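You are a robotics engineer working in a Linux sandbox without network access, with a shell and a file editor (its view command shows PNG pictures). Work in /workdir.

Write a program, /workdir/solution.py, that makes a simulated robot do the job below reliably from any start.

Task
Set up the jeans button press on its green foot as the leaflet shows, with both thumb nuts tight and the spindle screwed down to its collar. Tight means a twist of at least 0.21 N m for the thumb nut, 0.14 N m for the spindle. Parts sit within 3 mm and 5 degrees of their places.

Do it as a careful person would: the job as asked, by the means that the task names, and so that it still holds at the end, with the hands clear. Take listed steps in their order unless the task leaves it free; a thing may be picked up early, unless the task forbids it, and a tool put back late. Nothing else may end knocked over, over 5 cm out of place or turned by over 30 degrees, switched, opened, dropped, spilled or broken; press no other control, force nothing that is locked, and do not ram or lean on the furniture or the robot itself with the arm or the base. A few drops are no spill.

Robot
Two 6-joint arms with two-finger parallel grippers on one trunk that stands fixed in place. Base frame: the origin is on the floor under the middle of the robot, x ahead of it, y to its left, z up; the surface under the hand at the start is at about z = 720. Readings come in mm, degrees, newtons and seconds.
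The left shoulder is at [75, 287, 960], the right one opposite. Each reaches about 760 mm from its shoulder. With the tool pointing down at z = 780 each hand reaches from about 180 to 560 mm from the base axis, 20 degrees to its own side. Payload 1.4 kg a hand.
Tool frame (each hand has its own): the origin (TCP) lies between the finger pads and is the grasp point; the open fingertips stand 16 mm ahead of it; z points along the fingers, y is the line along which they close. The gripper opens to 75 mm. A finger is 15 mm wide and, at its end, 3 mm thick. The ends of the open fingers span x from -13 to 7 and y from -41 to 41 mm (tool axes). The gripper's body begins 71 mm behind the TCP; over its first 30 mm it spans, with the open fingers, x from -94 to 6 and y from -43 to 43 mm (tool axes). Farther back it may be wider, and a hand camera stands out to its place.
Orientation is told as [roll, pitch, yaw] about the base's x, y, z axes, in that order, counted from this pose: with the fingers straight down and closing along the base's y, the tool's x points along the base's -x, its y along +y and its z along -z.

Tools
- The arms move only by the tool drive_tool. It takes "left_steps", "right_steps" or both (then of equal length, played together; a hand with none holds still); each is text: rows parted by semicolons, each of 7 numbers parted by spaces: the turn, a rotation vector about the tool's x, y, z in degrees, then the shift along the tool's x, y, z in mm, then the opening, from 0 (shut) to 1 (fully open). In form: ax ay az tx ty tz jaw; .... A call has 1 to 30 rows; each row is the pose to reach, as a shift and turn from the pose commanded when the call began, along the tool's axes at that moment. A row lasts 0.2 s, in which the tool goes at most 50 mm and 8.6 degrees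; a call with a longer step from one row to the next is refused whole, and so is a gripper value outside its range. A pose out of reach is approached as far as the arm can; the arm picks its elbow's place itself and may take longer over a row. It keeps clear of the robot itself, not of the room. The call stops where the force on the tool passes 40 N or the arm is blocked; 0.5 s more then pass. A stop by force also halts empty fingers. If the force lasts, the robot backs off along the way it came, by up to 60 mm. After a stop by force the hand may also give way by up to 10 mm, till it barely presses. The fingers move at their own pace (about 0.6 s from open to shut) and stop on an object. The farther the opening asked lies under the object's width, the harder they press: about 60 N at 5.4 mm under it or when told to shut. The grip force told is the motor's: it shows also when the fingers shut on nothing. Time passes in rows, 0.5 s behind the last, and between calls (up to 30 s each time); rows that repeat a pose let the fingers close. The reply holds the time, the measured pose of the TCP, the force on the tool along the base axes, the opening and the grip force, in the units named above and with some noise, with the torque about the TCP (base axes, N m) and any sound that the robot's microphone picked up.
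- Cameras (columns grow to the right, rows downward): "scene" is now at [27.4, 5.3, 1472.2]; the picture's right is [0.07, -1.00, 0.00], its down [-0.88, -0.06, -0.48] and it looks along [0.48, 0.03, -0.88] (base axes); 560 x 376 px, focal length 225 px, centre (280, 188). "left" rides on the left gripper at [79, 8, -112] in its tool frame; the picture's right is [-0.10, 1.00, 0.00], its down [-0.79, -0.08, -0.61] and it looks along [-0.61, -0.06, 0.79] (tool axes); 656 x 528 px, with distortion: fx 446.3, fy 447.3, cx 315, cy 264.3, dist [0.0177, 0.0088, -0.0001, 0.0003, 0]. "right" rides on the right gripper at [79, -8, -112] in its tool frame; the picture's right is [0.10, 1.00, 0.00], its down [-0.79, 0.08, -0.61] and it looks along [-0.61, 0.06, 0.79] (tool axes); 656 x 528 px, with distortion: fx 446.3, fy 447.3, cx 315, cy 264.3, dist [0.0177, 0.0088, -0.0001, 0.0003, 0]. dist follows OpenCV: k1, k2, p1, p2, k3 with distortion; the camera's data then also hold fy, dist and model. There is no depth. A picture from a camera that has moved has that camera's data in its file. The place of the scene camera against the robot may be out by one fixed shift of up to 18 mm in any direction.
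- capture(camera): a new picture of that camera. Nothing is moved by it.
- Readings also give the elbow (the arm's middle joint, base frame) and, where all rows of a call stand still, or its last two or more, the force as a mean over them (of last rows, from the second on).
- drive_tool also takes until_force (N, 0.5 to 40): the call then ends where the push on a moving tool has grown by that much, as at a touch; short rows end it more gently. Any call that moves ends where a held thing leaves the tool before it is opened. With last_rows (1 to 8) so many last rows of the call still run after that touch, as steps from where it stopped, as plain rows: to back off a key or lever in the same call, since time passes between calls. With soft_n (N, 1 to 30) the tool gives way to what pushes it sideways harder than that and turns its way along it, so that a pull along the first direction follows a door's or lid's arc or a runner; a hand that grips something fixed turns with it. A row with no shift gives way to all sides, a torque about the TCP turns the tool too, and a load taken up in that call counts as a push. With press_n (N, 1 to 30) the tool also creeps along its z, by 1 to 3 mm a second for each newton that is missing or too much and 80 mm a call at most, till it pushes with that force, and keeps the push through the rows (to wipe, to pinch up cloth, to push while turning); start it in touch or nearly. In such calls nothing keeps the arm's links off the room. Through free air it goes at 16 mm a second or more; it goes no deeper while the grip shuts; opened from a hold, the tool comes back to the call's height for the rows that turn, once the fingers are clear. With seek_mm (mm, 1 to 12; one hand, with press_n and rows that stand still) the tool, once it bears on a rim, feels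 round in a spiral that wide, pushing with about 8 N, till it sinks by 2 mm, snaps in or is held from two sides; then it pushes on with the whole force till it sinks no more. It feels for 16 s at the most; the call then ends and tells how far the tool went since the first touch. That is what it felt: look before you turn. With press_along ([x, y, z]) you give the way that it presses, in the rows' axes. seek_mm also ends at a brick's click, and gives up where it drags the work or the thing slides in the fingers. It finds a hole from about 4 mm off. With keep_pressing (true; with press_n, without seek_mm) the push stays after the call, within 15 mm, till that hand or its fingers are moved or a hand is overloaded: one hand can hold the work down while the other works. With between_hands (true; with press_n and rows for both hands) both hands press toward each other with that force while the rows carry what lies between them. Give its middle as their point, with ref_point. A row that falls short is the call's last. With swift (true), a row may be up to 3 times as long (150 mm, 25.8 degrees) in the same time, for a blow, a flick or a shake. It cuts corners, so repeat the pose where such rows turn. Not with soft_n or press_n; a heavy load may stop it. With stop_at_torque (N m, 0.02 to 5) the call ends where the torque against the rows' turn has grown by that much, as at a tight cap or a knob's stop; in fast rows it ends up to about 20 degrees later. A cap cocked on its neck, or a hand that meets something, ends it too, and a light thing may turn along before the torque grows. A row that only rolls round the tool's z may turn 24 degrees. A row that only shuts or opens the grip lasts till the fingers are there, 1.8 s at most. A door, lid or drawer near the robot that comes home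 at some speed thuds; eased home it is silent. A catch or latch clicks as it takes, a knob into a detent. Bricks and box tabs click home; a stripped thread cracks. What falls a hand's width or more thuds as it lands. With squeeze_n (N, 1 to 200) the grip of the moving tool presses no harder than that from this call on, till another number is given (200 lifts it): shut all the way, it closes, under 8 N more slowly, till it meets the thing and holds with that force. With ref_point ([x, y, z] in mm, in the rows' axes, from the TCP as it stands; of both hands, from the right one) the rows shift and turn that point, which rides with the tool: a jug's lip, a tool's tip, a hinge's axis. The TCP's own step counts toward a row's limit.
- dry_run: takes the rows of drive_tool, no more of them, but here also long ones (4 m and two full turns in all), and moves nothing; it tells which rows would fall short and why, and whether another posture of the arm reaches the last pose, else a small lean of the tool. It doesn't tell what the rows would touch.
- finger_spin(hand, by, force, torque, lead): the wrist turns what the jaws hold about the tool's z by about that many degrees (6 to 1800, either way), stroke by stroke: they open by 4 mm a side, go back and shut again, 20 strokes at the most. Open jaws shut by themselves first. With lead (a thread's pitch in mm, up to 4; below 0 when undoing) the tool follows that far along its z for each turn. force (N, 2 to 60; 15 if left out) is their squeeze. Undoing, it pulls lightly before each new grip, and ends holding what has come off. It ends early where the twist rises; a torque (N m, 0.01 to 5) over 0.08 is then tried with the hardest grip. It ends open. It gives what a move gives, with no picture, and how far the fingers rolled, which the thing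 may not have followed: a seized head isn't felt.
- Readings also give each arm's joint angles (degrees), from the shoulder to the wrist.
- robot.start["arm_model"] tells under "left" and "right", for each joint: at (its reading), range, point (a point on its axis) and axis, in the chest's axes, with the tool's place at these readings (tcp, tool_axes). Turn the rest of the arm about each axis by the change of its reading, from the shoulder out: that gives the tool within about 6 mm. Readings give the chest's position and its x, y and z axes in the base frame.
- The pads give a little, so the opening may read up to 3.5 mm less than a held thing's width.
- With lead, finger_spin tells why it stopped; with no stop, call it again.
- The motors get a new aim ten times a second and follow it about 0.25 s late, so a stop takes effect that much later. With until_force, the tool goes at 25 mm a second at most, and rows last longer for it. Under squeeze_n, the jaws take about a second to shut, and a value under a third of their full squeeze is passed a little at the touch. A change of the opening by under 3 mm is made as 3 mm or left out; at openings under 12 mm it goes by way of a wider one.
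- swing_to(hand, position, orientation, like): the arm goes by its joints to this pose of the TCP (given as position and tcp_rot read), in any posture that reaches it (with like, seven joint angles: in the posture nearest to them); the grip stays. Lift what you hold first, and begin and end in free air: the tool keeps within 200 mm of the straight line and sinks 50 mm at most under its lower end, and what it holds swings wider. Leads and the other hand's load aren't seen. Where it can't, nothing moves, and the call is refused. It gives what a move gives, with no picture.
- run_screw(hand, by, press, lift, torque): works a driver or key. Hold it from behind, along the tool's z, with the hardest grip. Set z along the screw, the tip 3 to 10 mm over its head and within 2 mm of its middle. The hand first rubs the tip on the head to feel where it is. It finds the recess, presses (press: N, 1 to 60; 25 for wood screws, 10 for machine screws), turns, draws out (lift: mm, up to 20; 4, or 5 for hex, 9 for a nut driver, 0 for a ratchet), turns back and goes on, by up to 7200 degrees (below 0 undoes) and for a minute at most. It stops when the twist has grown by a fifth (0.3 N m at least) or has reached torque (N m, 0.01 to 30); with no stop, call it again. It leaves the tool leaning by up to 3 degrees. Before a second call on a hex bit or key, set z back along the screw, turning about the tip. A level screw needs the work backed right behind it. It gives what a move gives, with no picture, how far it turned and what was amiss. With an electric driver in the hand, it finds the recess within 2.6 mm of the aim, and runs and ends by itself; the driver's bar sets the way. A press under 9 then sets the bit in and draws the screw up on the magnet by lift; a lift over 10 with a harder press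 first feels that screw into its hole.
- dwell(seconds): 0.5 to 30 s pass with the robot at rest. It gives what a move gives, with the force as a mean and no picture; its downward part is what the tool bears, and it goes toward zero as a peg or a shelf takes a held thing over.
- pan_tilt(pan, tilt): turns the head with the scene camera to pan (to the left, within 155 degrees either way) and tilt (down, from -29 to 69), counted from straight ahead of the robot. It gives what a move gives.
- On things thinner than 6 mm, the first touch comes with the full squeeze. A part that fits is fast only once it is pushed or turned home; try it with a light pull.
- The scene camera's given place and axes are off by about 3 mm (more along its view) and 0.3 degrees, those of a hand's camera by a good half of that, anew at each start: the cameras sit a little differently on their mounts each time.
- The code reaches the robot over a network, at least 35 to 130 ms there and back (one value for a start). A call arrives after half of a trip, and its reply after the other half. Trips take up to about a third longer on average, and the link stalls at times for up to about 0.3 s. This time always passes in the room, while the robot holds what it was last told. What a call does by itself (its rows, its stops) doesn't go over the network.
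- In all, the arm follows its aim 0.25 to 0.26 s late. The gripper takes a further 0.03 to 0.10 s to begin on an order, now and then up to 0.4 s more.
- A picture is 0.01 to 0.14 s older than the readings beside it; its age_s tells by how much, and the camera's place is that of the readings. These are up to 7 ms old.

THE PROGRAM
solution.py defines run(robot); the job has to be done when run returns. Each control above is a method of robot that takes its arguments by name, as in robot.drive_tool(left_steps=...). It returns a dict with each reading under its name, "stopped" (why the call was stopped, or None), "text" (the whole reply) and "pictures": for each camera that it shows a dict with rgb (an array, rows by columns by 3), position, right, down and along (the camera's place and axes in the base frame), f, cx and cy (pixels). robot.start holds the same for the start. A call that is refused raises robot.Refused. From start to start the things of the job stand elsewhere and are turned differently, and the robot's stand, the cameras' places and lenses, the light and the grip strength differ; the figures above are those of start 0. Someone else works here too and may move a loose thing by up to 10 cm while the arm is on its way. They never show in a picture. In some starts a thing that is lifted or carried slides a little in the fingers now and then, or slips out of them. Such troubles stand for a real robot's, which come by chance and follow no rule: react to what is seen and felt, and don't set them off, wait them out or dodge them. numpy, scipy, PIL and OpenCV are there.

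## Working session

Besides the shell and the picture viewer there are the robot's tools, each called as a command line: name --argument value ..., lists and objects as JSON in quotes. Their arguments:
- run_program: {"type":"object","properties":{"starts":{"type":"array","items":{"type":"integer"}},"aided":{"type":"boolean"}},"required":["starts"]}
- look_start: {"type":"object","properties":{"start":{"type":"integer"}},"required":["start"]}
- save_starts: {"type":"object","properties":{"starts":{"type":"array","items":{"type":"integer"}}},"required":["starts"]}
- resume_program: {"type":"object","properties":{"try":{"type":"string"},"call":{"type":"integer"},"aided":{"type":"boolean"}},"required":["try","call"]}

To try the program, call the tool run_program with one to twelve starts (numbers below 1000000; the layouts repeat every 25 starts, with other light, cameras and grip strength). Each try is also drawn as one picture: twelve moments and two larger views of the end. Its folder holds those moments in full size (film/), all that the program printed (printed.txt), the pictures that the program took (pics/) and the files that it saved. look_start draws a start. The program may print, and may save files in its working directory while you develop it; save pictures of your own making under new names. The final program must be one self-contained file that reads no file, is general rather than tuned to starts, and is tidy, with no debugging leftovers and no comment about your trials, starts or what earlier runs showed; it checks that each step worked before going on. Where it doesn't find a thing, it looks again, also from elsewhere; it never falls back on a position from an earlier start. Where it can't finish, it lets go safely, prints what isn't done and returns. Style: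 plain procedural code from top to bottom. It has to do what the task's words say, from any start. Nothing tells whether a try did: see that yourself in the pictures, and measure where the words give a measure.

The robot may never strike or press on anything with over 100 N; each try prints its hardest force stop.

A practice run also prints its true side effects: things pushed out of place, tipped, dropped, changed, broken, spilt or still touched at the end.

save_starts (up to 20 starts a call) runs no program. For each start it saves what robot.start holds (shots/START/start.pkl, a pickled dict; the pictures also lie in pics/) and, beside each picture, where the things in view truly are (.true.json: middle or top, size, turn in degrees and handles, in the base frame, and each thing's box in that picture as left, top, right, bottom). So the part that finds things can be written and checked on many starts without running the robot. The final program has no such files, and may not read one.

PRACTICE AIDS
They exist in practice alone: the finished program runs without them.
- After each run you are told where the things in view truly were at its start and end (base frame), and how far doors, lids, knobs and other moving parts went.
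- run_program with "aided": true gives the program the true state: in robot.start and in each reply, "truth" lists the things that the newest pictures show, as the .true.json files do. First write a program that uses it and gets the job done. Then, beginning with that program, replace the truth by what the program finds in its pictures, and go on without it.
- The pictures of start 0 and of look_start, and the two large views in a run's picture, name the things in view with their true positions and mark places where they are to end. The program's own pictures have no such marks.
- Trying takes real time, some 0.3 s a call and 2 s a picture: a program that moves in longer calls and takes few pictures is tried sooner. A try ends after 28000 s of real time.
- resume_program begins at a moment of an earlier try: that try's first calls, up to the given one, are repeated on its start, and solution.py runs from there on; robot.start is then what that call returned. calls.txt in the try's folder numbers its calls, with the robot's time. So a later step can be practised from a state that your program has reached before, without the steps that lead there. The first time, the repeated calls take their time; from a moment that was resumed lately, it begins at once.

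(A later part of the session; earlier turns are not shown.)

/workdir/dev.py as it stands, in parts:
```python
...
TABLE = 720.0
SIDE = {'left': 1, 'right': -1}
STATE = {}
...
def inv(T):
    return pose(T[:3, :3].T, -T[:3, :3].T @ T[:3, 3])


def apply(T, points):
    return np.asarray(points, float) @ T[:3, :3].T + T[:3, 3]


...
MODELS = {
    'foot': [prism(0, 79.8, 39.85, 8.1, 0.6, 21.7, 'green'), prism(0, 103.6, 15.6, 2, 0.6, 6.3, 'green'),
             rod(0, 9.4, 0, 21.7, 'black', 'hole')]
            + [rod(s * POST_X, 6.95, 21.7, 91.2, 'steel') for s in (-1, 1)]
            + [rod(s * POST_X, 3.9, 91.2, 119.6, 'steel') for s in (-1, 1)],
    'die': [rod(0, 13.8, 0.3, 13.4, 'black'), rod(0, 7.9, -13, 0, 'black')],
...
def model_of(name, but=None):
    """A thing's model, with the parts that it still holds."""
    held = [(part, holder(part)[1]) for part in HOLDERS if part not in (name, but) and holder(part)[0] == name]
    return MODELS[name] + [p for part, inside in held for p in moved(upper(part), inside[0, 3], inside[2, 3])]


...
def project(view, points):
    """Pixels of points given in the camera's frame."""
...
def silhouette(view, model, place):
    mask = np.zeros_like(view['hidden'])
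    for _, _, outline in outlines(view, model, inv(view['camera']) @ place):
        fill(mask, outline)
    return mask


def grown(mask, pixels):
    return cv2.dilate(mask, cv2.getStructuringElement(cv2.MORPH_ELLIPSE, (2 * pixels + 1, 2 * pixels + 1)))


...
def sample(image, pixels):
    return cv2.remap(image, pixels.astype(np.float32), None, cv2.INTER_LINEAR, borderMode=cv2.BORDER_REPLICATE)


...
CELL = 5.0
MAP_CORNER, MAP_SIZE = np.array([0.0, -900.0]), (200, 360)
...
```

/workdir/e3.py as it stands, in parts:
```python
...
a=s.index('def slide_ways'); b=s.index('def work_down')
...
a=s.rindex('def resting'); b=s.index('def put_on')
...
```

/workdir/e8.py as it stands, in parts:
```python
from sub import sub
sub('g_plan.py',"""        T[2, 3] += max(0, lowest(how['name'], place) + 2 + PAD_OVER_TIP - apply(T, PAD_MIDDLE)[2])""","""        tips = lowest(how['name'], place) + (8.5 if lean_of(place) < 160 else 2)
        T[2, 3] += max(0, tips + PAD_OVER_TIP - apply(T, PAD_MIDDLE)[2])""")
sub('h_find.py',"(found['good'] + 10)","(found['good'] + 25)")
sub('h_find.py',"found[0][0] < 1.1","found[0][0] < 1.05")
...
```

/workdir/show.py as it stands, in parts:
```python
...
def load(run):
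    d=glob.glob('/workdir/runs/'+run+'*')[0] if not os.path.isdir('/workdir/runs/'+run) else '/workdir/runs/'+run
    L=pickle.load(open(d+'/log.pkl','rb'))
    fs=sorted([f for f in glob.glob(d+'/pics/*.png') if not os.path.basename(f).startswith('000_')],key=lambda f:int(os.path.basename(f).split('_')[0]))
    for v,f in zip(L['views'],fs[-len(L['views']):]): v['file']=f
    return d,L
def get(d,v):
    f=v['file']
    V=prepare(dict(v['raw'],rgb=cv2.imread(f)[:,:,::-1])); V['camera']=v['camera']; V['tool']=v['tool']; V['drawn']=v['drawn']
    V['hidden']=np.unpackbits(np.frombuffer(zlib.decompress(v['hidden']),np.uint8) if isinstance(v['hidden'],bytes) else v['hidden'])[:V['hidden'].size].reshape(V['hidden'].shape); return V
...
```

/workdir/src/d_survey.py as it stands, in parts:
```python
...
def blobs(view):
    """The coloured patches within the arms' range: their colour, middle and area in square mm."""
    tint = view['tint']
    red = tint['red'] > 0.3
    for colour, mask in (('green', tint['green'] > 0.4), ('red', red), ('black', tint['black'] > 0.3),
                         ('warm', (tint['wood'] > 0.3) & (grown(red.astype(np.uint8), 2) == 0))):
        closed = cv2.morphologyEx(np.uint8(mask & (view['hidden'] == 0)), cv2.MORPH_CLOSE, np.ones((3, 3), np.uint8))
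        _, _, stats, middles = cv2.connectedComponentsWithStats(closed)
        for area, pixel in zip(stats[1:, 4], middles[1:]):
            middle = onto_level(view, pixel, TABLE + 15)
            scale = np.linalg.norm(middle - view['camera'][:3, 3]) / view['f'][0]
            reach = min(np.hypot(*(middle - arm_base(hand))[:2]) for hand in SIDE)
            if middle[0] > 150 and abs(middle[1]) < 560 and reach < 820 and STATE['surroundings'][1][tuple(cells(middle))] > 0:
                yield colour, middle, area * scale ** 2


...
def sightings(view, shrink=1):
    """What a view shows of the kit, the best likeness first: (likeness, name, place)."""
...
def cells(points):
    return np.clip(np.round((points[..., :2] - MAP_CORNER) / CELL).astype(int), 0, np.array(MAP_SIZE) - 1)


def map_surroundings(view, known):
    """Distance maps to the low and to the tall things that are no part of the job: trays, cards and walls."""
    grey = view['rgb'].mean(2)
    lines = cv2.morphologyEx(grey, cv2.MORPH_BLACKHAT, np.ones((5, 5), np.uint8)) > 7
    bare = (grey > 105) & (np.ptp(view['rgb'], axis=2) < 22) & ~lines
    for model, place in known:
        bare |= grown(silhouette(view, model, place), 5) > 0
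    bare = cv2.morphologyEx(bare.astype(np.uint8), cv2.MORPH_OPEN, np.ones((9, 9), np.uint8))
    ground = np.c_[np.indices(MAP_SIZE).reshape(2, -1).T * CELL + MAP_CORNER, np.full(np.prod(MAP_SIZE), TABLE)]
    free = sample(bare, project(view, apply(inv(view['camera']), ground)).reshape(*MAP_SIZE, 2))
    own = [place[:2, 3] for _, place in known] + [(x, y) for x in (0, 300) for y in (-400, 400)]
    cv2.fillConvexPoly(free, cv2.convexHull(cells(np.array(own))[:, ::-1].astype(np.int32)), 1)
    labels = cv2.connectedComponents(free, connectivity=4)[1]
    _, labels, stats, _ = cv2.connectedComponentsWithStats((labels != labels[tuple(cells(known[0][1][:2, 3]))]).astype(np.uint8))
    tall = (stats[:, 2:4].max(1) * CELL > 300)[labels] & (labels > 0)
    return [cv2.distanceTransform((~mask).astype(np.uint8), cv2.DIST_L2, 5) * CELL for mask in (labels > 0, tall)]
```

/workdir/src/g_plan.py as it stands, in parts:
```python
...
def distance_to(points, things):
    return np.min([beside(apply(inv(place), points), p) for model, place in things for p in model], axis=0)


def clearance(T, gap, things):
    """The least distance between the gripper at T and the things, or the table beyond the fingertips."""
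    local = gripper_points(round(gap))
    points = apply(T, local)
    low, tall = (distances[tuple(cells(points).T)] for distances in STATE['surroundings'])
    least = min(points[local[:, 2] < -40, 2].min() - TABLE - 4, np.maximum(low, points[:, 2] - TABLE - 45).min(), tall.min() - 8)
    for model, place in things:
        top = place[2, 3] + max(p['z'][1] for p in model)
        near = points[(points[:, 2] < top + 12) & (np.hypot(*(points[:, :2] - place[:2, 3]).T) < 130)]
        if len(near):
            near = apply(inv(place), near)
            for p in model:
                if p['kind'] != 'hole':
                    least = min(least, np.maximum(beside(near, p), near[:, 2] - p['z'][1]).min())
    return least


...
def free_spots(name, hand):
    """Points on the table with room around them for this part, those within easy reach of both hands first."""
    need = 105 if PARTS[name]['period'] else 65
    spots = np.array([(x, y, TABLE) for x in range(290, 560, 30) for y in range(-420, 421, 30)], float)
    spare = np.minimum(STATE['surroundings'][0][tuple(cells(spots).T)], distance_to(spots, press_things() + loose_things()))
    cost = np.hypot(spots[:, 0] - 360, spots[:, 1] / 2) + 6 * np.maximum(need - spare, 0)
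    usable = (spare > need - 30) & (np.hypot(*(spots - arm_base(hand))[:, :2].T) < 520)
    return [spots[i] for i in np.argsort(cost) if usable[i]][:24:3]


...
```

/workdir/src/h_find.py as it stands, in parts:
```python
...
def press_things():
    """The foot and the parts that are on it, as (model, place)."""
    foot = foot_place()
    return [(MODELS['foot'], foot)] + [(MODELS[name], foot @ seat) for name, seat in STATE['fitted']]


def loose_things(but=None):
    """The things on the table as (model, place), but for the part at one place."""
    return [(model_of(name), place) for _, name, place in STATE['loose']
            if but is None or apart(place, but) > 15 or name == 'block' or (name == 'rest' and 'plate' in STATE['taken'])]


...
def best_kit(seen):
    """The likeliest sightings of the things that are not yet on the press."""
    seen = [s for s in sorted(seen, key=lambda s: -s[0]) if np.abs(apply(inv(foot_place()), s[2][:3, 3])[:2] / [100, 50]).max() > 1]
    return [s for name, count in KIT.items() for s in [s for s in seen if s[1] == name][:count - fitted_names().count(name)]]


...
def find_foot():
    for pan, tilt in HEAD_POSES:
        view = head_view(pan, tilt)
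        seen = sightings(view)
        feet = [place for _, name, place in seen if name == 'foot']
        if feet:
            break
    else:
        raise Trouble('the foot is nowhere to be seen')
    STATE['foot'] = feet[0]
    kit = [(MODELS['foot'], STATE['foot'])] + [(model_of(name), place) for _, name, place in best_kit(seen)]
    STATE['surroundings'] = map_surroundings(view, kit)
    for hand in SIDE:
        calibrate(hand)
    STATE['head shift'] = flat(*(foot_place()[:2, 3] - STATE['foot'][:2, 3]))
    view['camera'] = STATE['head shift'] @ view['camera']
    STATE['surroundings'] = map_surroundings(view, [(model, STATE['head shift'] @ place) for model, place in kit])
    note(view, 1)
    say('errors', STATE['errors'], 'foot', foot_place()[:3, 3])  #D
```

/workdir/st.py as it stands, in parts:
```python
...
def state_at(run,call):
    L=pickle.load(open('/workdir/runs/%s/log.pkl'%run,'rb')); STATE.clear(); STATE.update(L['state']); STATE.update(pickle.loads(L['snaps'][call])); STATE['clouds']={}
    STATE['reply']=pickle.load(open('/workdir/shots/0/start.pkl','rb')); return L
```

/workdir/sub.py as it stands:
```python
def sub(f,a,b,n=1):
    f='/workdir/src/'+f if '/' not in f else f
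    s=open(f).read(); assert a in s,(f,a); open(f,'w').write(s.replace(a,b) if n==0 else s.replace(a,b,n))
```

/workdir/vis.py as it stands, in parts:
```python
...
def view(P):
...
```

```bash
cd /workdir; cat src/k_screw.py src/l_run.py src/z_debug.py
```

```text
# ---------------------------------------------------------------- screwing

STROKE_GAP = 14.0
TWIST_MARGIN = 0.08  # N m, for the joints' friction in the reading


def arc(plan, start, end, rise, pitch=0.0):
    """Tool poses that turn about the thread's axis from one yaw to another."""
    yaws = np.linspace(start, end, max(int(np.ceil(abs(end - start) / 7.5)), 1) + 1)[1:]
    return [flat(z=rise + pitch * (yaw - start) / 360) @ holding_at(plan, yaw) for yaw in yaws]


def turn_through(plan, start, end, rise, push=0.0):
    """Turns the held part clockwise along its thread. Returns the twist that the wrist reads at the end."""
    steer(plan, arc(plan, start, end, rise, PARTS[plan['name']]['pitch']), [0, 0, -push])
    return STATE['reply'][plan['hand'] + '_torque'][2]


def start_nut(plan):
    """Sets the held nut on its stud and turns it till a light pull doesn't take it off."""
    hand, how, rim = plan['hand'], plan['how'], PARTS['nut']['rims'][0]
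    seat, things = foot_place() @ plan['seat'], press_things()
    first, last = stroke_range(hand, how, seat, plan['tilt'], rim + 15, things)
    first = plan['seat_yaw'] = max(np.arange(first, min(last + 75, first - 1), -10), key=lambda yaw: round(
        ease(hand, grip_pose(how, seat, yaw, plan['tilt']), rim + 15, how['width'], things), 1))
    last = max(last, first - 150)
    bring(plan, rim + 4)
    for _ in range(5):
        pass_rim(plan, rim)
        yaw = last if apart(tool(hand) @ plan['held'], plan['foot'] @ plan['seat']) < 7 else first
        turn_through(plan, first, yaw, min(rise_of(plan), THREAD), push=4)
        rep(plan, 'turned')  #D
        steer(plan, line(tool(hand), flat(z=8) @ tool(hand), 2), [0, 0, 2])
        rep(plan, 'pulled')  #D
        measure(plan, 0.5)
        if 3 < rise_of(plan) < rim + 2.5 and apart(tool(hand) @ plan['held'], plan['foot'] @ plan['seat']) < 8.5:
            let_go(plan, STROKE_GAP)
            return
        move(hand, flat(z=max(rim + 12 - rise_of(plan), 1)) @ tool(hand), step=4)
        glide(hand, arc(plan, yaw, first, rim + 12))
    raise Trouble('its thread does not take')


def plan_strokes(name, seat):
    """The hand and tilt that give the longest strokes."""
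    how, options = GRIPS[name], []
    for hand in SIDE:
        for tilt in TILTS:
            first, last = stroke_range(hand, how, foot_place() @ seat, tilt, THREAD + 25, press_things())
            span = (first - last) // how['period'] * how['period'] if how['period'] else first - last
            middle = (first + last) / 2
            rating = min(span, 200) - abs(tilt - 15) + 15 * (not parked(hand))
            options.append((rating, hand, tilt, middle + span / 2, middle - span / 2))
    _, hand, tilt, first, last = max(options)
    if first == last:
        raise Trouble('no hand can turn it')
    say('strokes', hand, tilt, first, last)  #D
    return dict(name=name, how=how, hand=hand, tilt=tilt, seat=seat, foot=foot_place(), seat_yaw=first,
                first=first, last=last, held=inv(grip_pose(how, flat(), 0, tilt)))


def next_hold(plan, rise):
    """Looks at the part on its thread. Returns its rise, and the yaw at which the fingers fit it for a stroke."""
    seen, period = seen_in_line(plan, rise), plan['how']['period']
    if not period:
        return seen[2, 3], plan['first']
    return seen[2, 3], plan['first'] + 6 - (plan['first'] + 6 - yaw_of(plan['foot'] @ plan['seat'] @ seen)) % period


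def stroke(plan, start, rise, idle):
    """One stroke, in short steps near the seat and in tiny ones once the part bears on it. It ends where the
    fingers slip. Returns the twists beyond the idle one that were read last, while it bore."""
    part, last = PARTS[plan['name']], plan['last']
    yaw, bearing = start, []
    while yaw > last - 4 * len(bearing[:1]) and len(bearing) < 8:
        before = tool(plan['hand']) @ plan['held']
        end = yaw - 3 if bearing else max(yaw - (part['step'] if rise < 3 else 360), last)
        level = max(rise - part['pitch'] * (start - yaw) / 360, 0)
        wrench = turn_through(plan, yaw, end, level, 3 * (rise > THREAD - 1.5)) - idle
        say('  twist', wrench, 'idle', idle, 'grip', STATE['reply'][plan['hand'] + '_gripper_force'], 'gap', gap_of(plan['hand']), 'rise', rise, rise_of(plan), 'walk', apart(before, tool(plan['hand']) @ plan['held'])) if wrench > 0.1 or end <= last else 0  #D
        yaw = end
        if bearing or wrench > 0.6 * part['tight'] + 0.03:
            bearing.append(wrench)
            if is_tight(plan, bearing) or wrench < max(bearing) - 0.08 or apart(before, tool(plan['hand']) @ plan['held']) > 4:
                break
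    return bearing or [wrench]


def is_tight(plan, twists):
    return sum(wrench > PARTS[plan['name']]['tight'] + TWIST_MARGIN for wrench in twists) > 1


def screw_down(name, seat, rise):
    """Turns a part that sits on its thread, stroke by stroke, until it is down and tight.

    The fingers' squeeze limits the twist, as they slip. It is raised until the wrist reads enough."""
    plan, part = plan_strokes(name, seat), PARTS[name]
    hand, first, last, gap = plan['hand'], plan['first'], plan['last'], plan['how']['width'] + STROKE_GAP
    park(other(hand))
    travel(hand, flat(z=rise + 25) @ holding_at(plan), gap)
    rise, start = next_hold(plan, rise)
    move(hand, flat(z=rise) @ holding_at(plan, start), step=8)
    advance = part['pitch'] * (first - last) / 360
    squeeze, idle, recent, unseen, spent, due = part['turning'], [0.09], [], 0, 0.0, rise
    while spent < due + 5 + 6 * advance:
        STATE['plan'] = plan
        set_fingers(hand, 0, squeeze)
        friction = np.clip(np.median(idle), 0.04, 0.2)
        twists = stroke(plan, start, rise, friction)
        bears = max(twists) > 0.6 * part['tight']
        recent = recent[-8:] + twists if bears else []
        if is_tight(plan, recent):
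            let_go(plan, STROKE_GAP)
            if seen_in_line(plan, 0)[2, 3] > 4:
                raise Trouble('it is tight before it is down')
            return
        if rise > 3:
            idle.append(friction + twists[-1])
        if bears or spent > due + 2.5:
            squeeze = min(1.3 * squeeze, 2.2 * part['turning'])
        set_fingers(hand, gap)
        STATE['plan'] = None
        rise, spent, unseen, start = max(rise - advance, 0), spent + advance, unseen + 1, first
        glide(hand, arc(plan, first + wrap(yaw_of(tool(hand)) - first + 150) - 150, first, rise))
        if unseen > 2 or bears:
            (rise, start), unseen = next_hold(plan, rise), 0
            if start != first:
                glide(hand, arc(plan, first, start, rise))
    raise Trouble('it turns without getting tight')


# ---------------------------------------------------------------- the job

STEPS = [('die', flat(z=FOOT_TOP)), ('sleeve', flat(-POST_X, 0, FOOT_TOP)), ('sleeve', flat(POST_X, 0, FOOT_TOP)),
         ('plate', flat(z=FOOT_TOP + 36)), ('bridge', flat(z=POST_TOP)), ('nut', flat(-POST_X, 0, POST_TOP + 18)),
         ('nut', flat(POST_X, 0, POST_TOP + 18)), ('spindle', flat(z=POST_TOP + 26))]
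PATIENCE = 1200.0   # seconds for one part


def start_state(robot):
    STATE.clear()
    STATE.update({'robot': robot, 'reply': robot.start, 'errors': np.zeros(28), 'foot views': [], 'head shift': flat(),
                  'head': None, 'adrift': set(SIDE), 'clouds': {}, 'fitted': [], 'loose': [], 'taken': set(),
                  'surroundings': [np.full(MAP_SIZE, 500.0)] * 2, 'plan': None})
    STATE['command'] = {hand: read_pose(hand) for hand in SIDE}
    STATE['mount'] = {hand: inv(read_pose(hand)) @ camera_pose(robot.start['pictures'][hand]) for hand in SIDE}
    STATE['gap'] = {hand: FULL_GAP for hand in SIDE}
    STATE['load'] = {hand: 0.0 for hand in SIDE}
    STATE['bias'] = {hand: np.zeros(6) for hand in SIDE}
    STATE['strain'] = {hand: np.zeros(6) for hand in SIDE}


def carrying():
    plan = STATE['plan']
    return bool(plan and holds(plan) and STATE['load'][plan['hand']])


def free_hand():
    """Puts what the hand carries on the table. Fingers that carry nothing open and rise."""
    plan = STATE['plan']
    if carrying():
        T = tool(plan['hand'])
        upright = lean_of(T @ plan['held']) < 45 and plan['name'] != 'spindle'
        for lean in [0] * upright + [PARTS[plan['name']]['leans'][1], lean_of(T @ plan['held'])]:
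            plan['down'] = plan_down(plan, T, lean, [])
            if plan['down'] is not None:
                return set_down(plan)
        raise Trouble('there is no room to put it down')
    if plan:
        STATE['lost'], STATE['last'] = True, [np.r_[tool(plan['hand'])[:2, 3], TABLE]]
        let_go(plan, 8)


def rise_on_press(name, seat):
    """How high the part stands over its seat, or None if it isn't there. One that sits badly is noted as astray."""
    plan = dict(name=name, seat=seat, foot=foot_place())
    view = look_at(apply(foot_place() @ seat, [0, 0, 15]), max(clear_height(), TABLE + seat[2, 3] + 100))
    rises = np.r_[np.arange(0, PARTS[name]['rims'][-1] - 4, 8), PARTS[name]['rims']]
    seen = seen_on_seat(view, plan, rises) if view else None
    if seen is None:
        return None
    if apart(seen, flat()) < 3 and lean_of(seen) < 5 and seen[2, 3] < 1.4 * resting(name) + 2.5:
        return seen[2, 3]
    STATE['astray'] = foot_place() @ seat @ seen
    return None


def fit_part(name, seat):
    """Tries until the part is on its seat. After a trouble it looks anew where the part is."""
    STATE.update(astray=None, lost=False, last=[], tried=[])
    near_press, failures, began = False, 0, STATE['reply']['time_s']
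    for attempt in range(12):
        if STATE['reply']['time_s'] > began + PATIENCE:
            break
        try:
            if STATE['plan'] and not (carrying() and 'seat' in STATE['plan'] and failures % 2):
                free_hand()
            STATE['lost'] |= attempt > 1
            rise = rise_on_press(name, seat) if near_press and not STATE['plan'] else None
            if rise is None:
                plan = STATE['plan'] or take(name, seat)
                near_press, failures = True, failures + 1
                (start_nut if name == 'nut' else put_on)(plan)
            if 'pitch' in PARTS[name]:
                screw_down(name, seat, THREAD - 1 if rise is None else rise)
            say('FITTED', name, attempt)  #D
            return
        except (Trouble, STATE['robot'].Refused) as trouble:
            print('The %s: %s.' % (name, str(trouble).split(' (the readings')[0].split(';')[0]))
            say('TROUBLE', name, trouble, truth(name))  #D
    raise Trouble('the %s does not get to its place' % name)


def withdraw():
    """Frees the hands and takes them away from the work."""
    for step in [free_hand] * 2 + [partial(park, hand) for hand in SIDE] * 2:
        try:
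            step()
        except (Trouble, STATE['robot'].Refused) as trouble:
            print('While withdrawing: %s.' % trouble)


def run(robot):
    start_state(robot)
    try:
        find_foot()
        for name, seat in STEPS:
            fit_part(name, seat)
            STATE['fitted'].append((name, seat))
        print('The press is set up.')
    except (Trouble, robot.Refused) as trouble:
        print('Stopped, as %s. Not done: %s.' % (trouble, ', '.join(name for name, _ in STEPS[len(STATE['fitted']):])))
    withdraw()
    head_view(0, 58)  #D

import pickle, time, zlib
np.set_printoptions(precision=1, suppress=True, linewidth=220)
def drawn(view, scale=1, last=9):
    im=np.clip(view['rgb'][:,:,::-1],0,255).astype(np.uint8); im=cv2.resize(im,None,fx=scale,fy=scale,interpolation=cv2.INTER_CUBIC)
    cs,_=cv2.findContours(cv2.resize(view['hidden'],None,fx=scale,fy=scale),cv2.RETR_LIST,cv2.CHAIN_APPROX_NONE); cv2.drawContours(im,cs,-1,(255,128,0),1)
    for T,M,good in view.get('drawn',[])[-last:]:
        uv=(project(view,apply(T,M['points']))+.5)*scale-.5
        for p,g in zip(uv,good): cv2.circle(im,tuple(int(round(x)) for x in p),1,(0,255,255) if g else (255,0,255),-1)
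    return im[::-1,::-1].copy()
import copy, traceback
KEPT=[]; DEBUG=open('debug.txt','a',buffering=1) if __name__!='dev' else None
def say(*a):
    print('[%d %.0f]'%(CALLS[0],STATE['reply']['time_s']),*[round(float(x),2) if isinstance(x,(float,np.floating)) else ({k:round(float(v),2) if isinstance(v,(float,np.floating)) else v for k,v in x.items()} if isinstance(x,dict) else x) for x in a],file=DEBUG)
SNAPS={}; CALLS=[0]; TRACE=[]; TRUTH=[None]; RAW=[None]
def trace(hand,options):
    r=STATE['reply']; TRACE.append(dict(call=CALLS[0],hand=hand,cmd=STATE['command'][hand].copy(),read=read_pose(hand),tool=tool(hand),options=options,F=r[hand+'_wrist_force'],T=r[hand+'_torque'],gap=gap_of(hand),grip=r[hand+'_gripper_force'],stopped=r['stopped'],t=r['time_s'],text=extra(r)))
    if 'sound' in r['text'] or 'heard' in r['text']: say('   SOUND',extra(r))
def rep(plan, tag):
    h = plan['hand']; r = STATE['reply']
    say(tag, 'rise', rise_of(plan), 'xy', (tool(h) @ plan['held'])[:2, 3] - (plan['foot'] @ plan['seat'])[:2, 3], 'lag', lag(h), 'T', r[h + '_torque'][2], 'F', r[h + '_wrist_force'][2], 'gap', gap_of(h), r[h + '_gripper_force'])
def extra(r):
    return ' | '.join(l for l in r['text'].splitlines() if not l.startswith(('time_s','left_','right_','chest','head pan')))
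def restore(robot):
    import zlib,base64
    STATE.clear(); STATE.update(pickle.loads(zlib.decompress(base64.b64decode(SAVED[1])))); CALLS[0]=SAVED[0]
    STATE.update(robot=robot,reply=robot.start,clouds={}); STATE.setdefault('strain',{h:np.zeros(6) for h in SIDE}); STATE['surroundings']=[m.astype(float) for m in STATE['surroundings']]
def truth(name):
    return [(t['centre'],t['yaw'],t.get('tilt')) for t in TRUTH[0] or [] if name in t['name']]
def keep(hand,view):
    KEPT.append(dict(call=CALLS[0],hand=hand,raw={k:x for k,x in RAW[0].items() if k!='rgb'},truth=TRUTH[0],gap=gap_of(hand) if hand in SIDE else 0,camera=view['camera'],tool=view.get('tool'),joints=view.get('joints'),drawn=view.setdefault('drawn',[]),hidden=zlib.compress(np.packbits(view['hidden']).tobytes())))
class Spy:
    def __init__(s,r): s.r=r; s.start=r.start; s.Refused=r.Refused
    def __getattr__(s,n):
        def f(**k):
            SNAPS[CALLS[0]]=pickle.dumps({a:v for a,v in STATE.items() if a not in('robot','reply','clouds','surroundings')})
            out=getattr(s.r,n)(**k); CALLS[0]+=1
            if n=='capture': RAW[0]=out['pictures'][k['camera']]; TRUTH[0]=out.get('truth')
            return out
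        return f
def snapshot():
    return copy.deepcopy({k:v for k,v in STATE.items() if k not in('robot','reply','clouds')})
def debug_run(f):
    def g(robot):
        try: f(Spy(robot))
        except Exception: print(traceback.format_exc()[-160:]); say(traceback.format_exc()[-1200:])
        pickle.dump(dict(snaps=SNAPS,trace=TRACE,state=snapshot(),views=KEPT),open('log.pkl','wb'))
    return g
run=debug_run(run)
```

```bash
cd /workdir; cat build.py show.py st.py sub.py; cat t_map.py; ls runs | tail -15; ls shots | head -40; df -h . | tail -1
```

```text
import glob,sys,re,pickle,zlib,base64
def source(final=False,extra=(),saved=''):
    fs=sorted(glob.glob('/workdir/src/[a-y]_*.py')); t=''.join(open(f).read() for f in fs)
    if final: t=''.join(l for l in t.splitlines(True) if not l.rstrip().endswith('#D'))
    else: t+=open('/workdir/src/z_debug.py').read()+saved+''.join(open(e).read() for e in extra)
    return t
if __name__=='__main__':
    final='final' in sys.argv; saved=''
    for a in sys.argv[1:]:
        if a.startswith('at='):
            run,call=a[3:].split(':'); d=(glob.glob('/workdir/runs/'+run)+sorted(glob.glob('/workdir/runs/'+run+'*')))[0]; L=pickle.load(open(d+'/log.pkl','rb'))
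            S=L.get('snaps',{}).get(int(call)); S=pickle.loads(S) if S else L['state']
            S['surroundings']=[m.clip(0,255).astype('uint8') for m in L['state']['surroundings']]
            saved='\nSAVED=(%s,%r)\n'%(call,base64.b64encode(zlib.compress(pickle.dumps(S))))
    t=source(final,[a for a in sys.argv[1:] if a.endswith('.py')],saved)
    open('/workdir/solution.py','w').write(t); open('/workdir/dev.py','w').write(source()); compile(t,'s','exec'); print(len(t.splitlines()),'lines')
from dev import *
import sys,glob,os
def load(run):
    d=glob.glob('/workdir/runs/'+run+'*')[0] if not os.path.isdir('/workdir/runs/'+run) else '/workdir/runs/'+run
    L=pickle.load(open(d+'/log.pkl','rb'))
    fs=sorted([f for f in glob.glob(d+'/pics/*.png') if not os.path.basename(f).startswith('000_')],key=lambda f:int(os.path.basename(f).split('_')[0]))
    for v,f in zip(L['views'],fs[-len(L['views']):]): v['file']=f
    return d,L
def get(d,v):
    f=v['file']
    V=prepare(dict(v['raw'],rgb=cv2.imread(f)[:,:,::-1])); V['camera']=v['camera']; V['tool']=v['tool']; V['drawn']=v['drawn']
    V['hidden']=np.unpackbits(np.frombuffer(zlib.decompress(v['hidden']),np.uint8) if isinstance(v['hidden'],bytes) else v['hidden'])[:V['hidden'].size].reshape(V['hidden'].shape); return V
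if __name__=='__main__':
    d,L=load(sys.argv[1]); ims=[]
    for c in sys.argv[2:]:
        v=min(L['views'],key=lambda v:abs(v['call']-int(c))); im=drawn(get(d,v))
        im=im[110:528,70:590].copy() if v['hand']!='scene' else cv2.resize(im[::-1,::-1],(520,418))
        cv2.putText(im,str(v['call']),(5,20),0,0.7,(0,0,255),2); ims.append(im)
    n=3 if len(ims)>4 or len(ims)==3 else 2
    while len(ims)%n: ims.append(ims[0]*0)
    cv2.imwrite('/workdir/v/a.png',np.vstack([np.hstack(ims[i:i+n]) for i in range(0,len(ims),n)]))
from dev import *
import sys
def state_at(run,call):
    L=pickle.load(open('/workdir/runs/%s/log.pkl'%run,'rb')); STATE.clear(); STATE.update(L['state']); STATE.update(pickle.loads(L['snaps'][call])); STATE['clouds']={}
    STATE['reply']=pickle.load(open('/workdir/shots/0/start.pkl','rb')); return L
def sub(f,a,b,n=1):
    f='/workdir/src/'+f if '/' not in f else f
    s=open(f).read(); assert a in s,(f,a); open(f,'w').write(s.replace(a,b) if n==0 else s.replace(a,b,n))
from dev import *
ims=[]
for s in (0,1,3,5,8,10):
    L=pickle.load(open(f'runs/006_start{s}/log.pkl','rb')); r=L[1][2]; V=prepare(r['pictures']['scene']); S=[x for x in sightings(V)][:8]
    S=sorted(S,key=lambda x:x[1]!='foot'); low,tall=map_surroundings(V,[(MODELS[n],T) for l,n,T in S if l>0.8])
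    ground = np.c_[np.indices(MAP_SIZE).reshape(2, -1).T * CELL + MAP_CORNER, np.full(np.prod(MAP_SIZE), TABLE)]
    im=sample(V['rgb'], project(V, apply(inv(V['camera']), ground)).reshape(*MAP_SIZE, 2))[:,:,::-1].clip(0,255)
    im[tall==0]*=[.6,.6,1.2]; im[(low==0)&(tall>0)]*=[1.3,.7,.5]; ims.append(im[::-1,::-1].clip(0,255).astype(np.uint8))
cv2.imwrite('v/a.png',cv2.resize(np.vstack([np.hstack(ims[i:i+2]) for i in (0,2,4)]),None,fx=2,fy=2))
042_start21
042_start22
042_start7
043_start1
043_start10
043_start12
043_start13
043_start17
043_start2
043_start24
043_start4
043_start5
043_start6
043_start7
043_start9
0
1
10
11
12
13
14
15
16
17
18
19
2
20
21
22
23
24
3
4
5
6
7
8
9
/dev/vda        252G  2.8G   79G   4% /
```

```bash
cd /workdir; cat > t_map2.py <<'E'
from show import *
ims=[]
for s in (5,24,1,10):
    d,L=load('043_start%d'%s); v=[v for v in L['views'] if v['hand']=='scene'][0]; V=get(d,v)
    ground = np.c_[np.indices(MAP_SIZE).reshape(2, -1).T * CELL + MAP_CORNER, np.full(np.prod(MAP_SIZE), TABLE)]
    im=sample(V['rgb'], project(V, apply(inv(V['camera']), ground)).reshape(*MAP_SIZE, 2))[:,:,::-1].clip(0,255)
    low,tall=L['state']['surroundings'][:2]
    im=cv2.resize(im,None,fx=2,fy=2).astype(np.uint8)
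    for m,c in ((low,(255,0,0)),(tall,(0,0,255))):
        cs,_=cv2.findContours(cv2.resize((m==0).astype(np.uint8),None,fx=2,fy=2,interpolation=0),cv2.RETR_LIST,cv2.CHAIN_APPROX_NONE); cv2.drawContours(im,cs,-1,c,1)
    ims.append(im[::-1,::-1])
cv2.imwrite('v/a.png',np.vstack([np.hstack(ims[i:i+2]) for i in (0,2)]))
E
python3 t_map2.py
```

```text
(no output)
```

View /workdir/v/a.png

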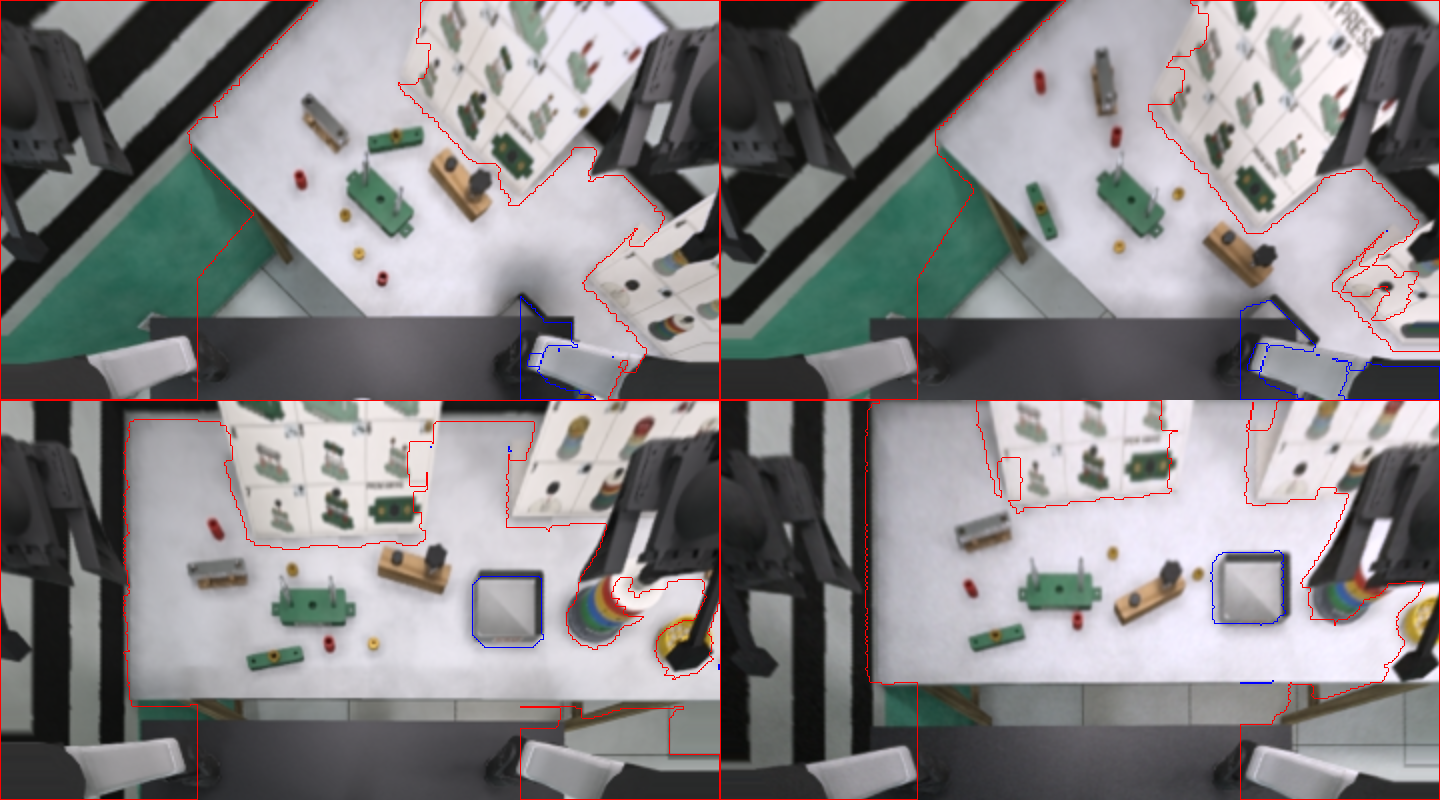

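```bash
cd /workdir; cat > e9.py <<'E'
from sub import sub
s=open('src/d_survey.py').read()
i=s.index('def map_surroundings')
s=s[:i]+'''def ground_map(view, mask):
    """A mask of the picture, without its narrow parts, as a map of the table's plane."""
    ground = np.c_[np.indices(MAP_SIZE).reshape(2, -1).T * CELL + MAP_CORNER, np.full(np.prod(MAP_SIZE), TABLE)]
    wide = cv2.morphologyEx(mask.astype(np.uint8), cv2.MORPH_OPEN, np.ones((9, 9), np.uint8))
    return sample(wide, project(view, apply(inv(view['camera']), ground)).reshape(*MAP_SIZE, 2))


def cut_off(free, place):
    """The cells of a map that can't be reached from a place over free cells."""
    labels = cv2.connectedComponents(free, connectivity=4)[1]
    return labels != labels[tuple(cells(place[:2, 3]))]


def map_surroundings(view, kit):
    """Maps the distances to what is no part of the kit: to any thing, to tall things, and to the end of the bare table."""
    grey, foot = view['rgb'].mean(2), kit[0][1]
    own = np.max([grown(silhouette(view, model, place), 5) for model, place in kit], axis=0) > 0
    plain = (np.ptp(view['rgb'], axis=2) < 22) & (cv2.morphologyEx(grey, cv2.MORPH_BLACKHAT, np.ones((5, 5), np.uint8)) < 7)
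    even = cv2.morphologyEx(grey, cv2.MORPH_GRADIENT, np.ones((3, 3), np.uint8)) < 12
    free = ground_map(view, own | plain & (grey > 105))
    near = [place[:2, 3] for _, place in kit] + [(x, y) for x in (0, 300) for y in (-400, 400)]
    cv2.fillConvexPoly(free, cv2.convexHull(cells(np.array(near))[:, ::-1].astype(np.int32)), 1)
    _, labels, stats, _ = cv2.connectedComponentsWithStats(cut_off(free, foot).astype(np.uint8))
    masks = dict(thing=labels > 0, tall=(stats[:, 2:4].max(1) * CELL > 300)[labels] & (labels > 0),
                 edge=cut_off(ground_map(view, own | plain & even & (grey > 145)), foot))
    STATE['distance'] = {kind: cv2.distanceTransform((~mask).astype(np.uint8), cv2.DIST_L2, 5) * CELL for kind, mask in masks.items()}


def distance(kind, points):
    return STATE['distance'][kind][tuple(cells(points).T)]
'''
s=s.replace("STATE['surroundings'][1][tuple(cells(middle))] > 0","distance('tall', middle) > 0")
open('src/d_survey.py','w').write(s)
sub('g_plan.py',"low, tall = (distances[tuple(cells(points).T)] for distances in STATE['surroundings'])","low, tall = distance('thing', points), distance('tall', points)")
sub('g_plan.py',"""    spare = np.minimum(STATE['surroundings'][0][tuple(cells(spots).T)], distance_to(spots, press_things() + loose_things()))
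""","""    spare = np.minimum(distance('edge', spots), distance_to(spots, press_things() + loose_things()))
""")
sub('h_find.py',"    STATE['surroundings'] = map_surroundings(view, kit)","    map_surroundings(view, kit)")
sub('h_find.py',"    STATE['surroundings'] = map_surroundings(view, [","    map_surroundings(view, [")
sub('l_run.py',"'surroundings': [np.full(MAP_SIZE, 500.0)] * 2","'distance': {'tall': np.full(MAP_SIZE, 500.0)}")
sub('z_debug.py',"STATE['surroundings']=[m.astype(float) for m in STATE['surroundings']]","STATE['distance']={k:m.astype(float) for k,m in STATE['distance'].items()}")
sub('z_debug.py',"'clouds','surroundings')","'clouds','distance')")
sub('/workdir/build.py',"S['surroundings']=[m.clip(0,255).astype('uint8') for m in L['state']['surroundings']]","S['distance']={k:m.clip(0,255).astype('uint8') for k,m in (L['state'].get('distance') or dict(zip(('thing','tall','edge'),L['state']['surroundings']+L['state']['surroundings'][:1]))).items()}")
sub('/workdir/st.py',"STATE['clouds']={}","STATE['clouds']={}\n    if 'distance' not in STATE: STATE['distance']=dict(zip(('thing','tall','edge'),STATE['surroundings']+STATE['surroundings'][:1]))")
E
python3 e9.py; python3 build.py
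cat > t_map2.py <<'E'
from show import *
from st import state_at
ims=[]
for r in sys.argv[1:]:
    d,L=load(r); v=[v for v in L['views'] if v['hand']=='scene'][0]; V=get(d,v)
    state_at(r,min(c for c in L['snaps'] if c>5)); STATE['distance']={'tall':np.full(MAP_SIZE,500.)}
    seen=sightings(V); kit=[(MODELS['foot'], STATE['foot'])] + [(model_of(name), place) for _, name, place in best_kit(seen)]
    map_surroundings(V,kit)
    ground = np.c_[np.indices(MAP_SIZE).reshape(2, -1).T * CELL + MAP_CORNER, np.full(np.prod(MAP_SIZE), TABLE)]
    im=sample(V['rgb'], project(V, apply(inv(V['camera']), ground)).reshape(*MAP_SIZE, 2))[:,:,::-1].clip(0,255).astype(np.uint8)
    cs,_=cv2.findContours((STATE['distance']['edge']==0).astype(np.uint8),cv2.RETR_LIST,cv2.CHAIN_APPROX_NONE); cv2.drawContours(im,cs,-1,(0,0,255),1)
    STATE['loose']=best_kit(seen)
    for n,c in (('die',(255,0,0)),('bridge',(0,160,255))):
      for h in SIDE:
        for p in free_spots(n,h): cv2.circle(im,tuple(int(x) for x in cells(p)[::-1]),2 if n=='die' else 1,c,-1)
    ims.append(im[::-1,::-1])
cv2.imwrite('v/a.png',np.vstack([np.hstack(ims[i:i+4]) for i in range(0,len(ims),4)]))
E
ls -d runs/04[12]*; python3 t_map2.py 043_start{1,2,4,5,6,7,9,10,12,13,17,24} 041_start{14,15,16,18,19,20,21,23}
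```

```text
2049 lines
runs/041_start12
runs/041_start13
runs/041_start14
runs/041_start15
runs/041_start16
runs/041_start17
runs/041_start18
runs/041_start19
runs/041_start20
runs/041_start21
runs/041_start22
runs/041_start23
runs/042_start1
runs/042_start11
runs/042_start15
runs/042_start16
runs/042_start2
runs/042_start21
runs/042_start22
runs/042_start7Traceback (most recent call last):
  File "/workdir/t_map2.py", line 5, in <module>
    d,L=load(r); v=[v for v in L['views'] if v['hand']=='scene'][0]; V=get(d,v)
                                                                       ~~~^^^^^
  File "/workdir/show.py", line 10, in get
    f=v['file']
      ~^^^^^^^^
KeyError: 'file'
```

View /workdir/v/a.png

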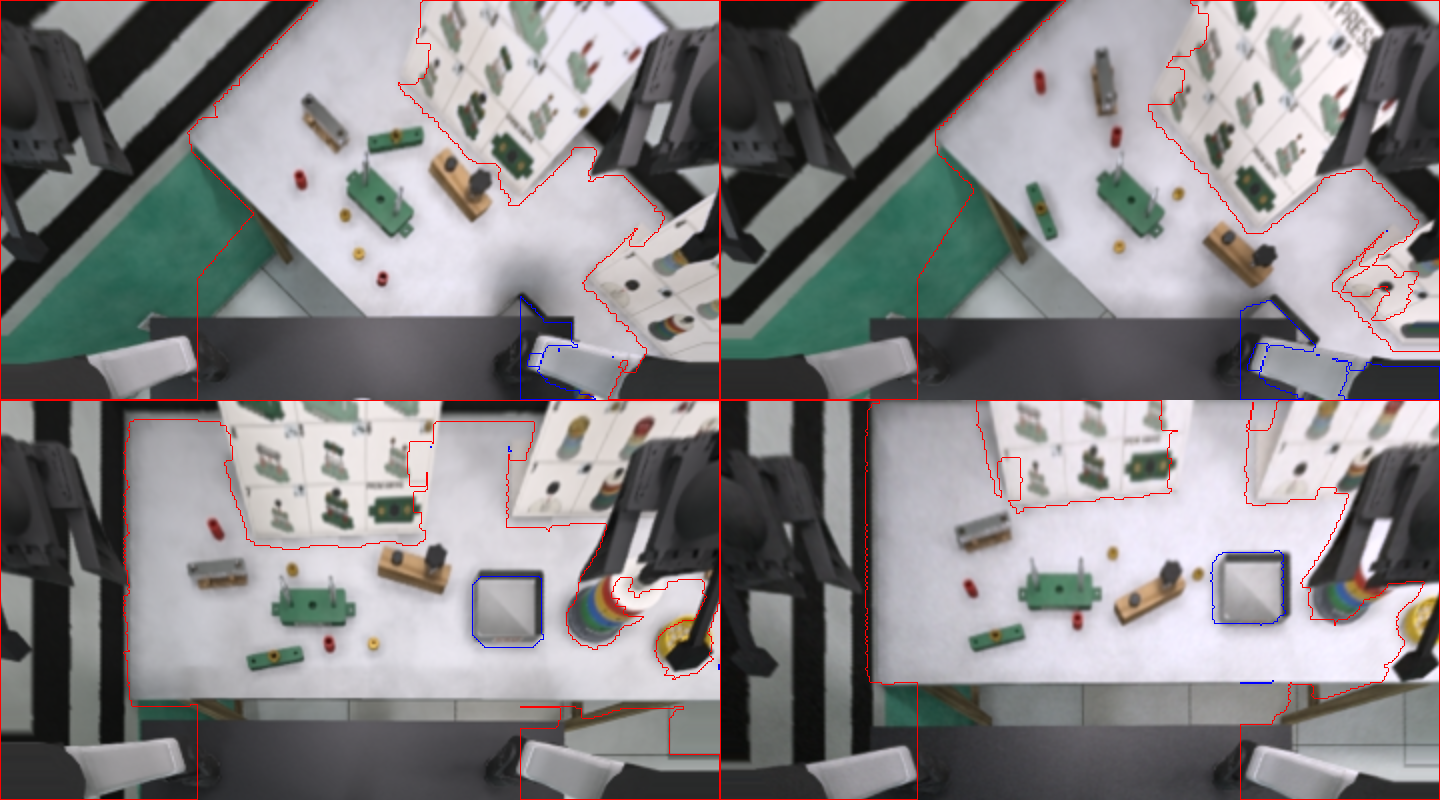

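```bash
cd /workdir; for d in runs/04[123]*; do echo $d $(ls $d/pics 2>/dev/null | wc -l); done | awk '$2>5{printf "%s ",$1}'; python3 t_map2.py 043_start{1,2,4,5,6,7,9,10,12,13,17,24} 042_start{11,15,16,21}
```

```text
runs/042_start1 runs/042_start11 runs/042_start15 runs/042_start16 runs/042_start2 runs/042_start21 runs/042_start22 runs/042_start7 runs/043_start1 runs/043_start10 runs/043_start12 runs/043_start13 runs/043_start17 runs/043_start2 runs/043_start24 runs/043_start4 runs/043_start5 runs/043_start6 runs/043_start7 runs/043_start9 Traceback (most recent call last):
  File "/workdir/t_map2.py", line 7, in <module>
    seen=sightings(V); kit=[(MODELS['foot'], STATE['foot'])] + [(model_of(name), place) for _, name, place in best_kit(seen)]
  File "/workdir/dev.py", line 587, in sightings
    likeness, place = search(view, model_of(name), flat(*middle[:2], TABLE), (12 if period else 3) * shrink,
                                   ~~~~~~~~^^^^^^
  File "/workdir/dev.py", line 238, in model_of
    held = [(part, holder(part)[1]) for part in HOLDERS if part not in (name, but) and holder(part)[0] == name]
                                                                                       ~~~~~~^^^^^^
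  File "/workdir/dev.py", line 233, in holder
    return HOLDERS[name] if name in HOLDERS and name not in STATE['taken'] else (name, flat())
                                                            ~~~~~^^^^^^^^^
KeyError: 'taken'
```

View /workdir/v/a.png

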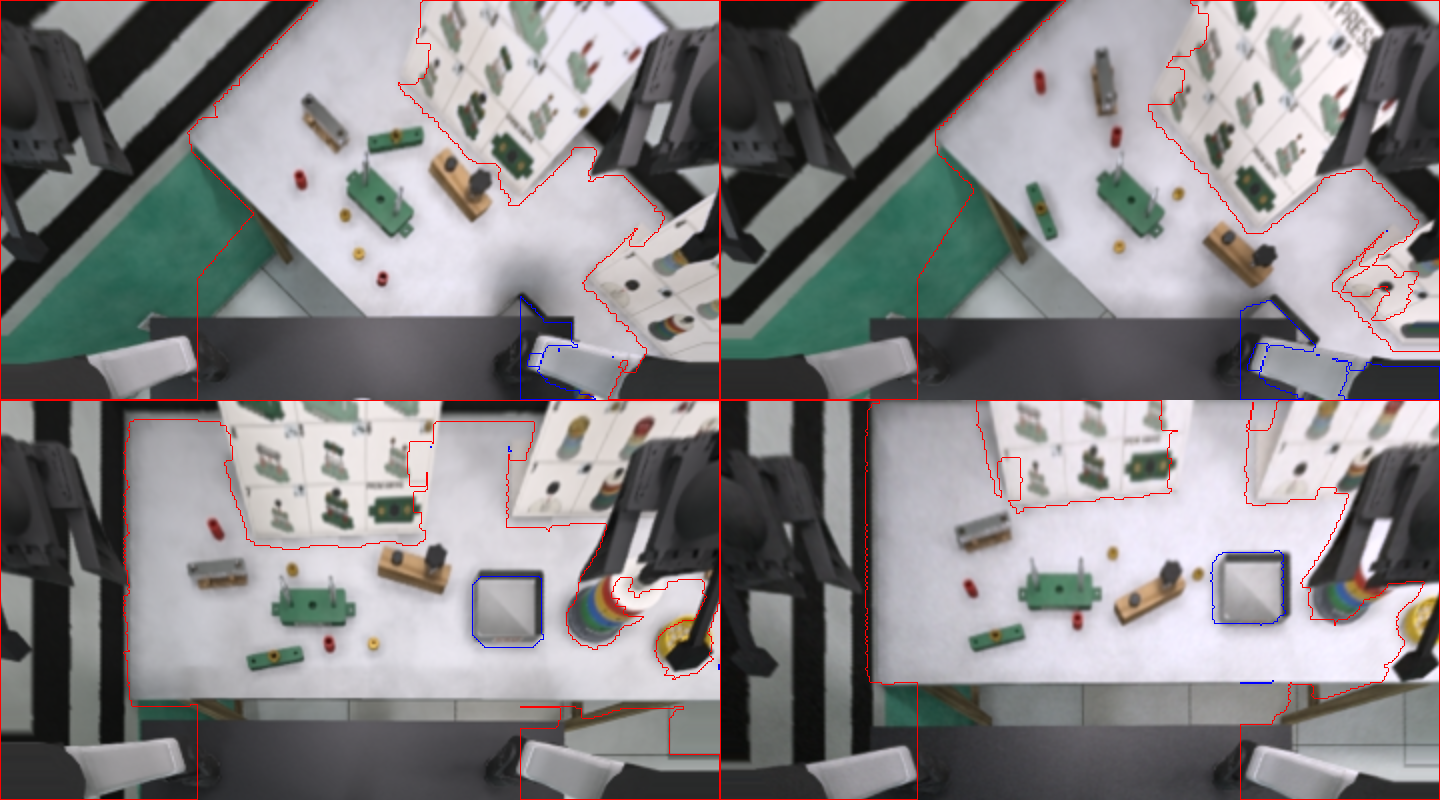

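```bash
cd /workdir; sed -i "s/STATE\['distance'\]={'tall':np.full(MAP_SIZE,500.)}/STATE['distance']={'tall':np.full(MAP_SIZE,500.)}; STATE['taken']=set()/" t_map2.py; python3 t_map2.py 043_start{1,2,4,5,6,7,9,10,12,13,17,24} 042_start{11,15,16,21} && echo ok
```

```text
ok
```

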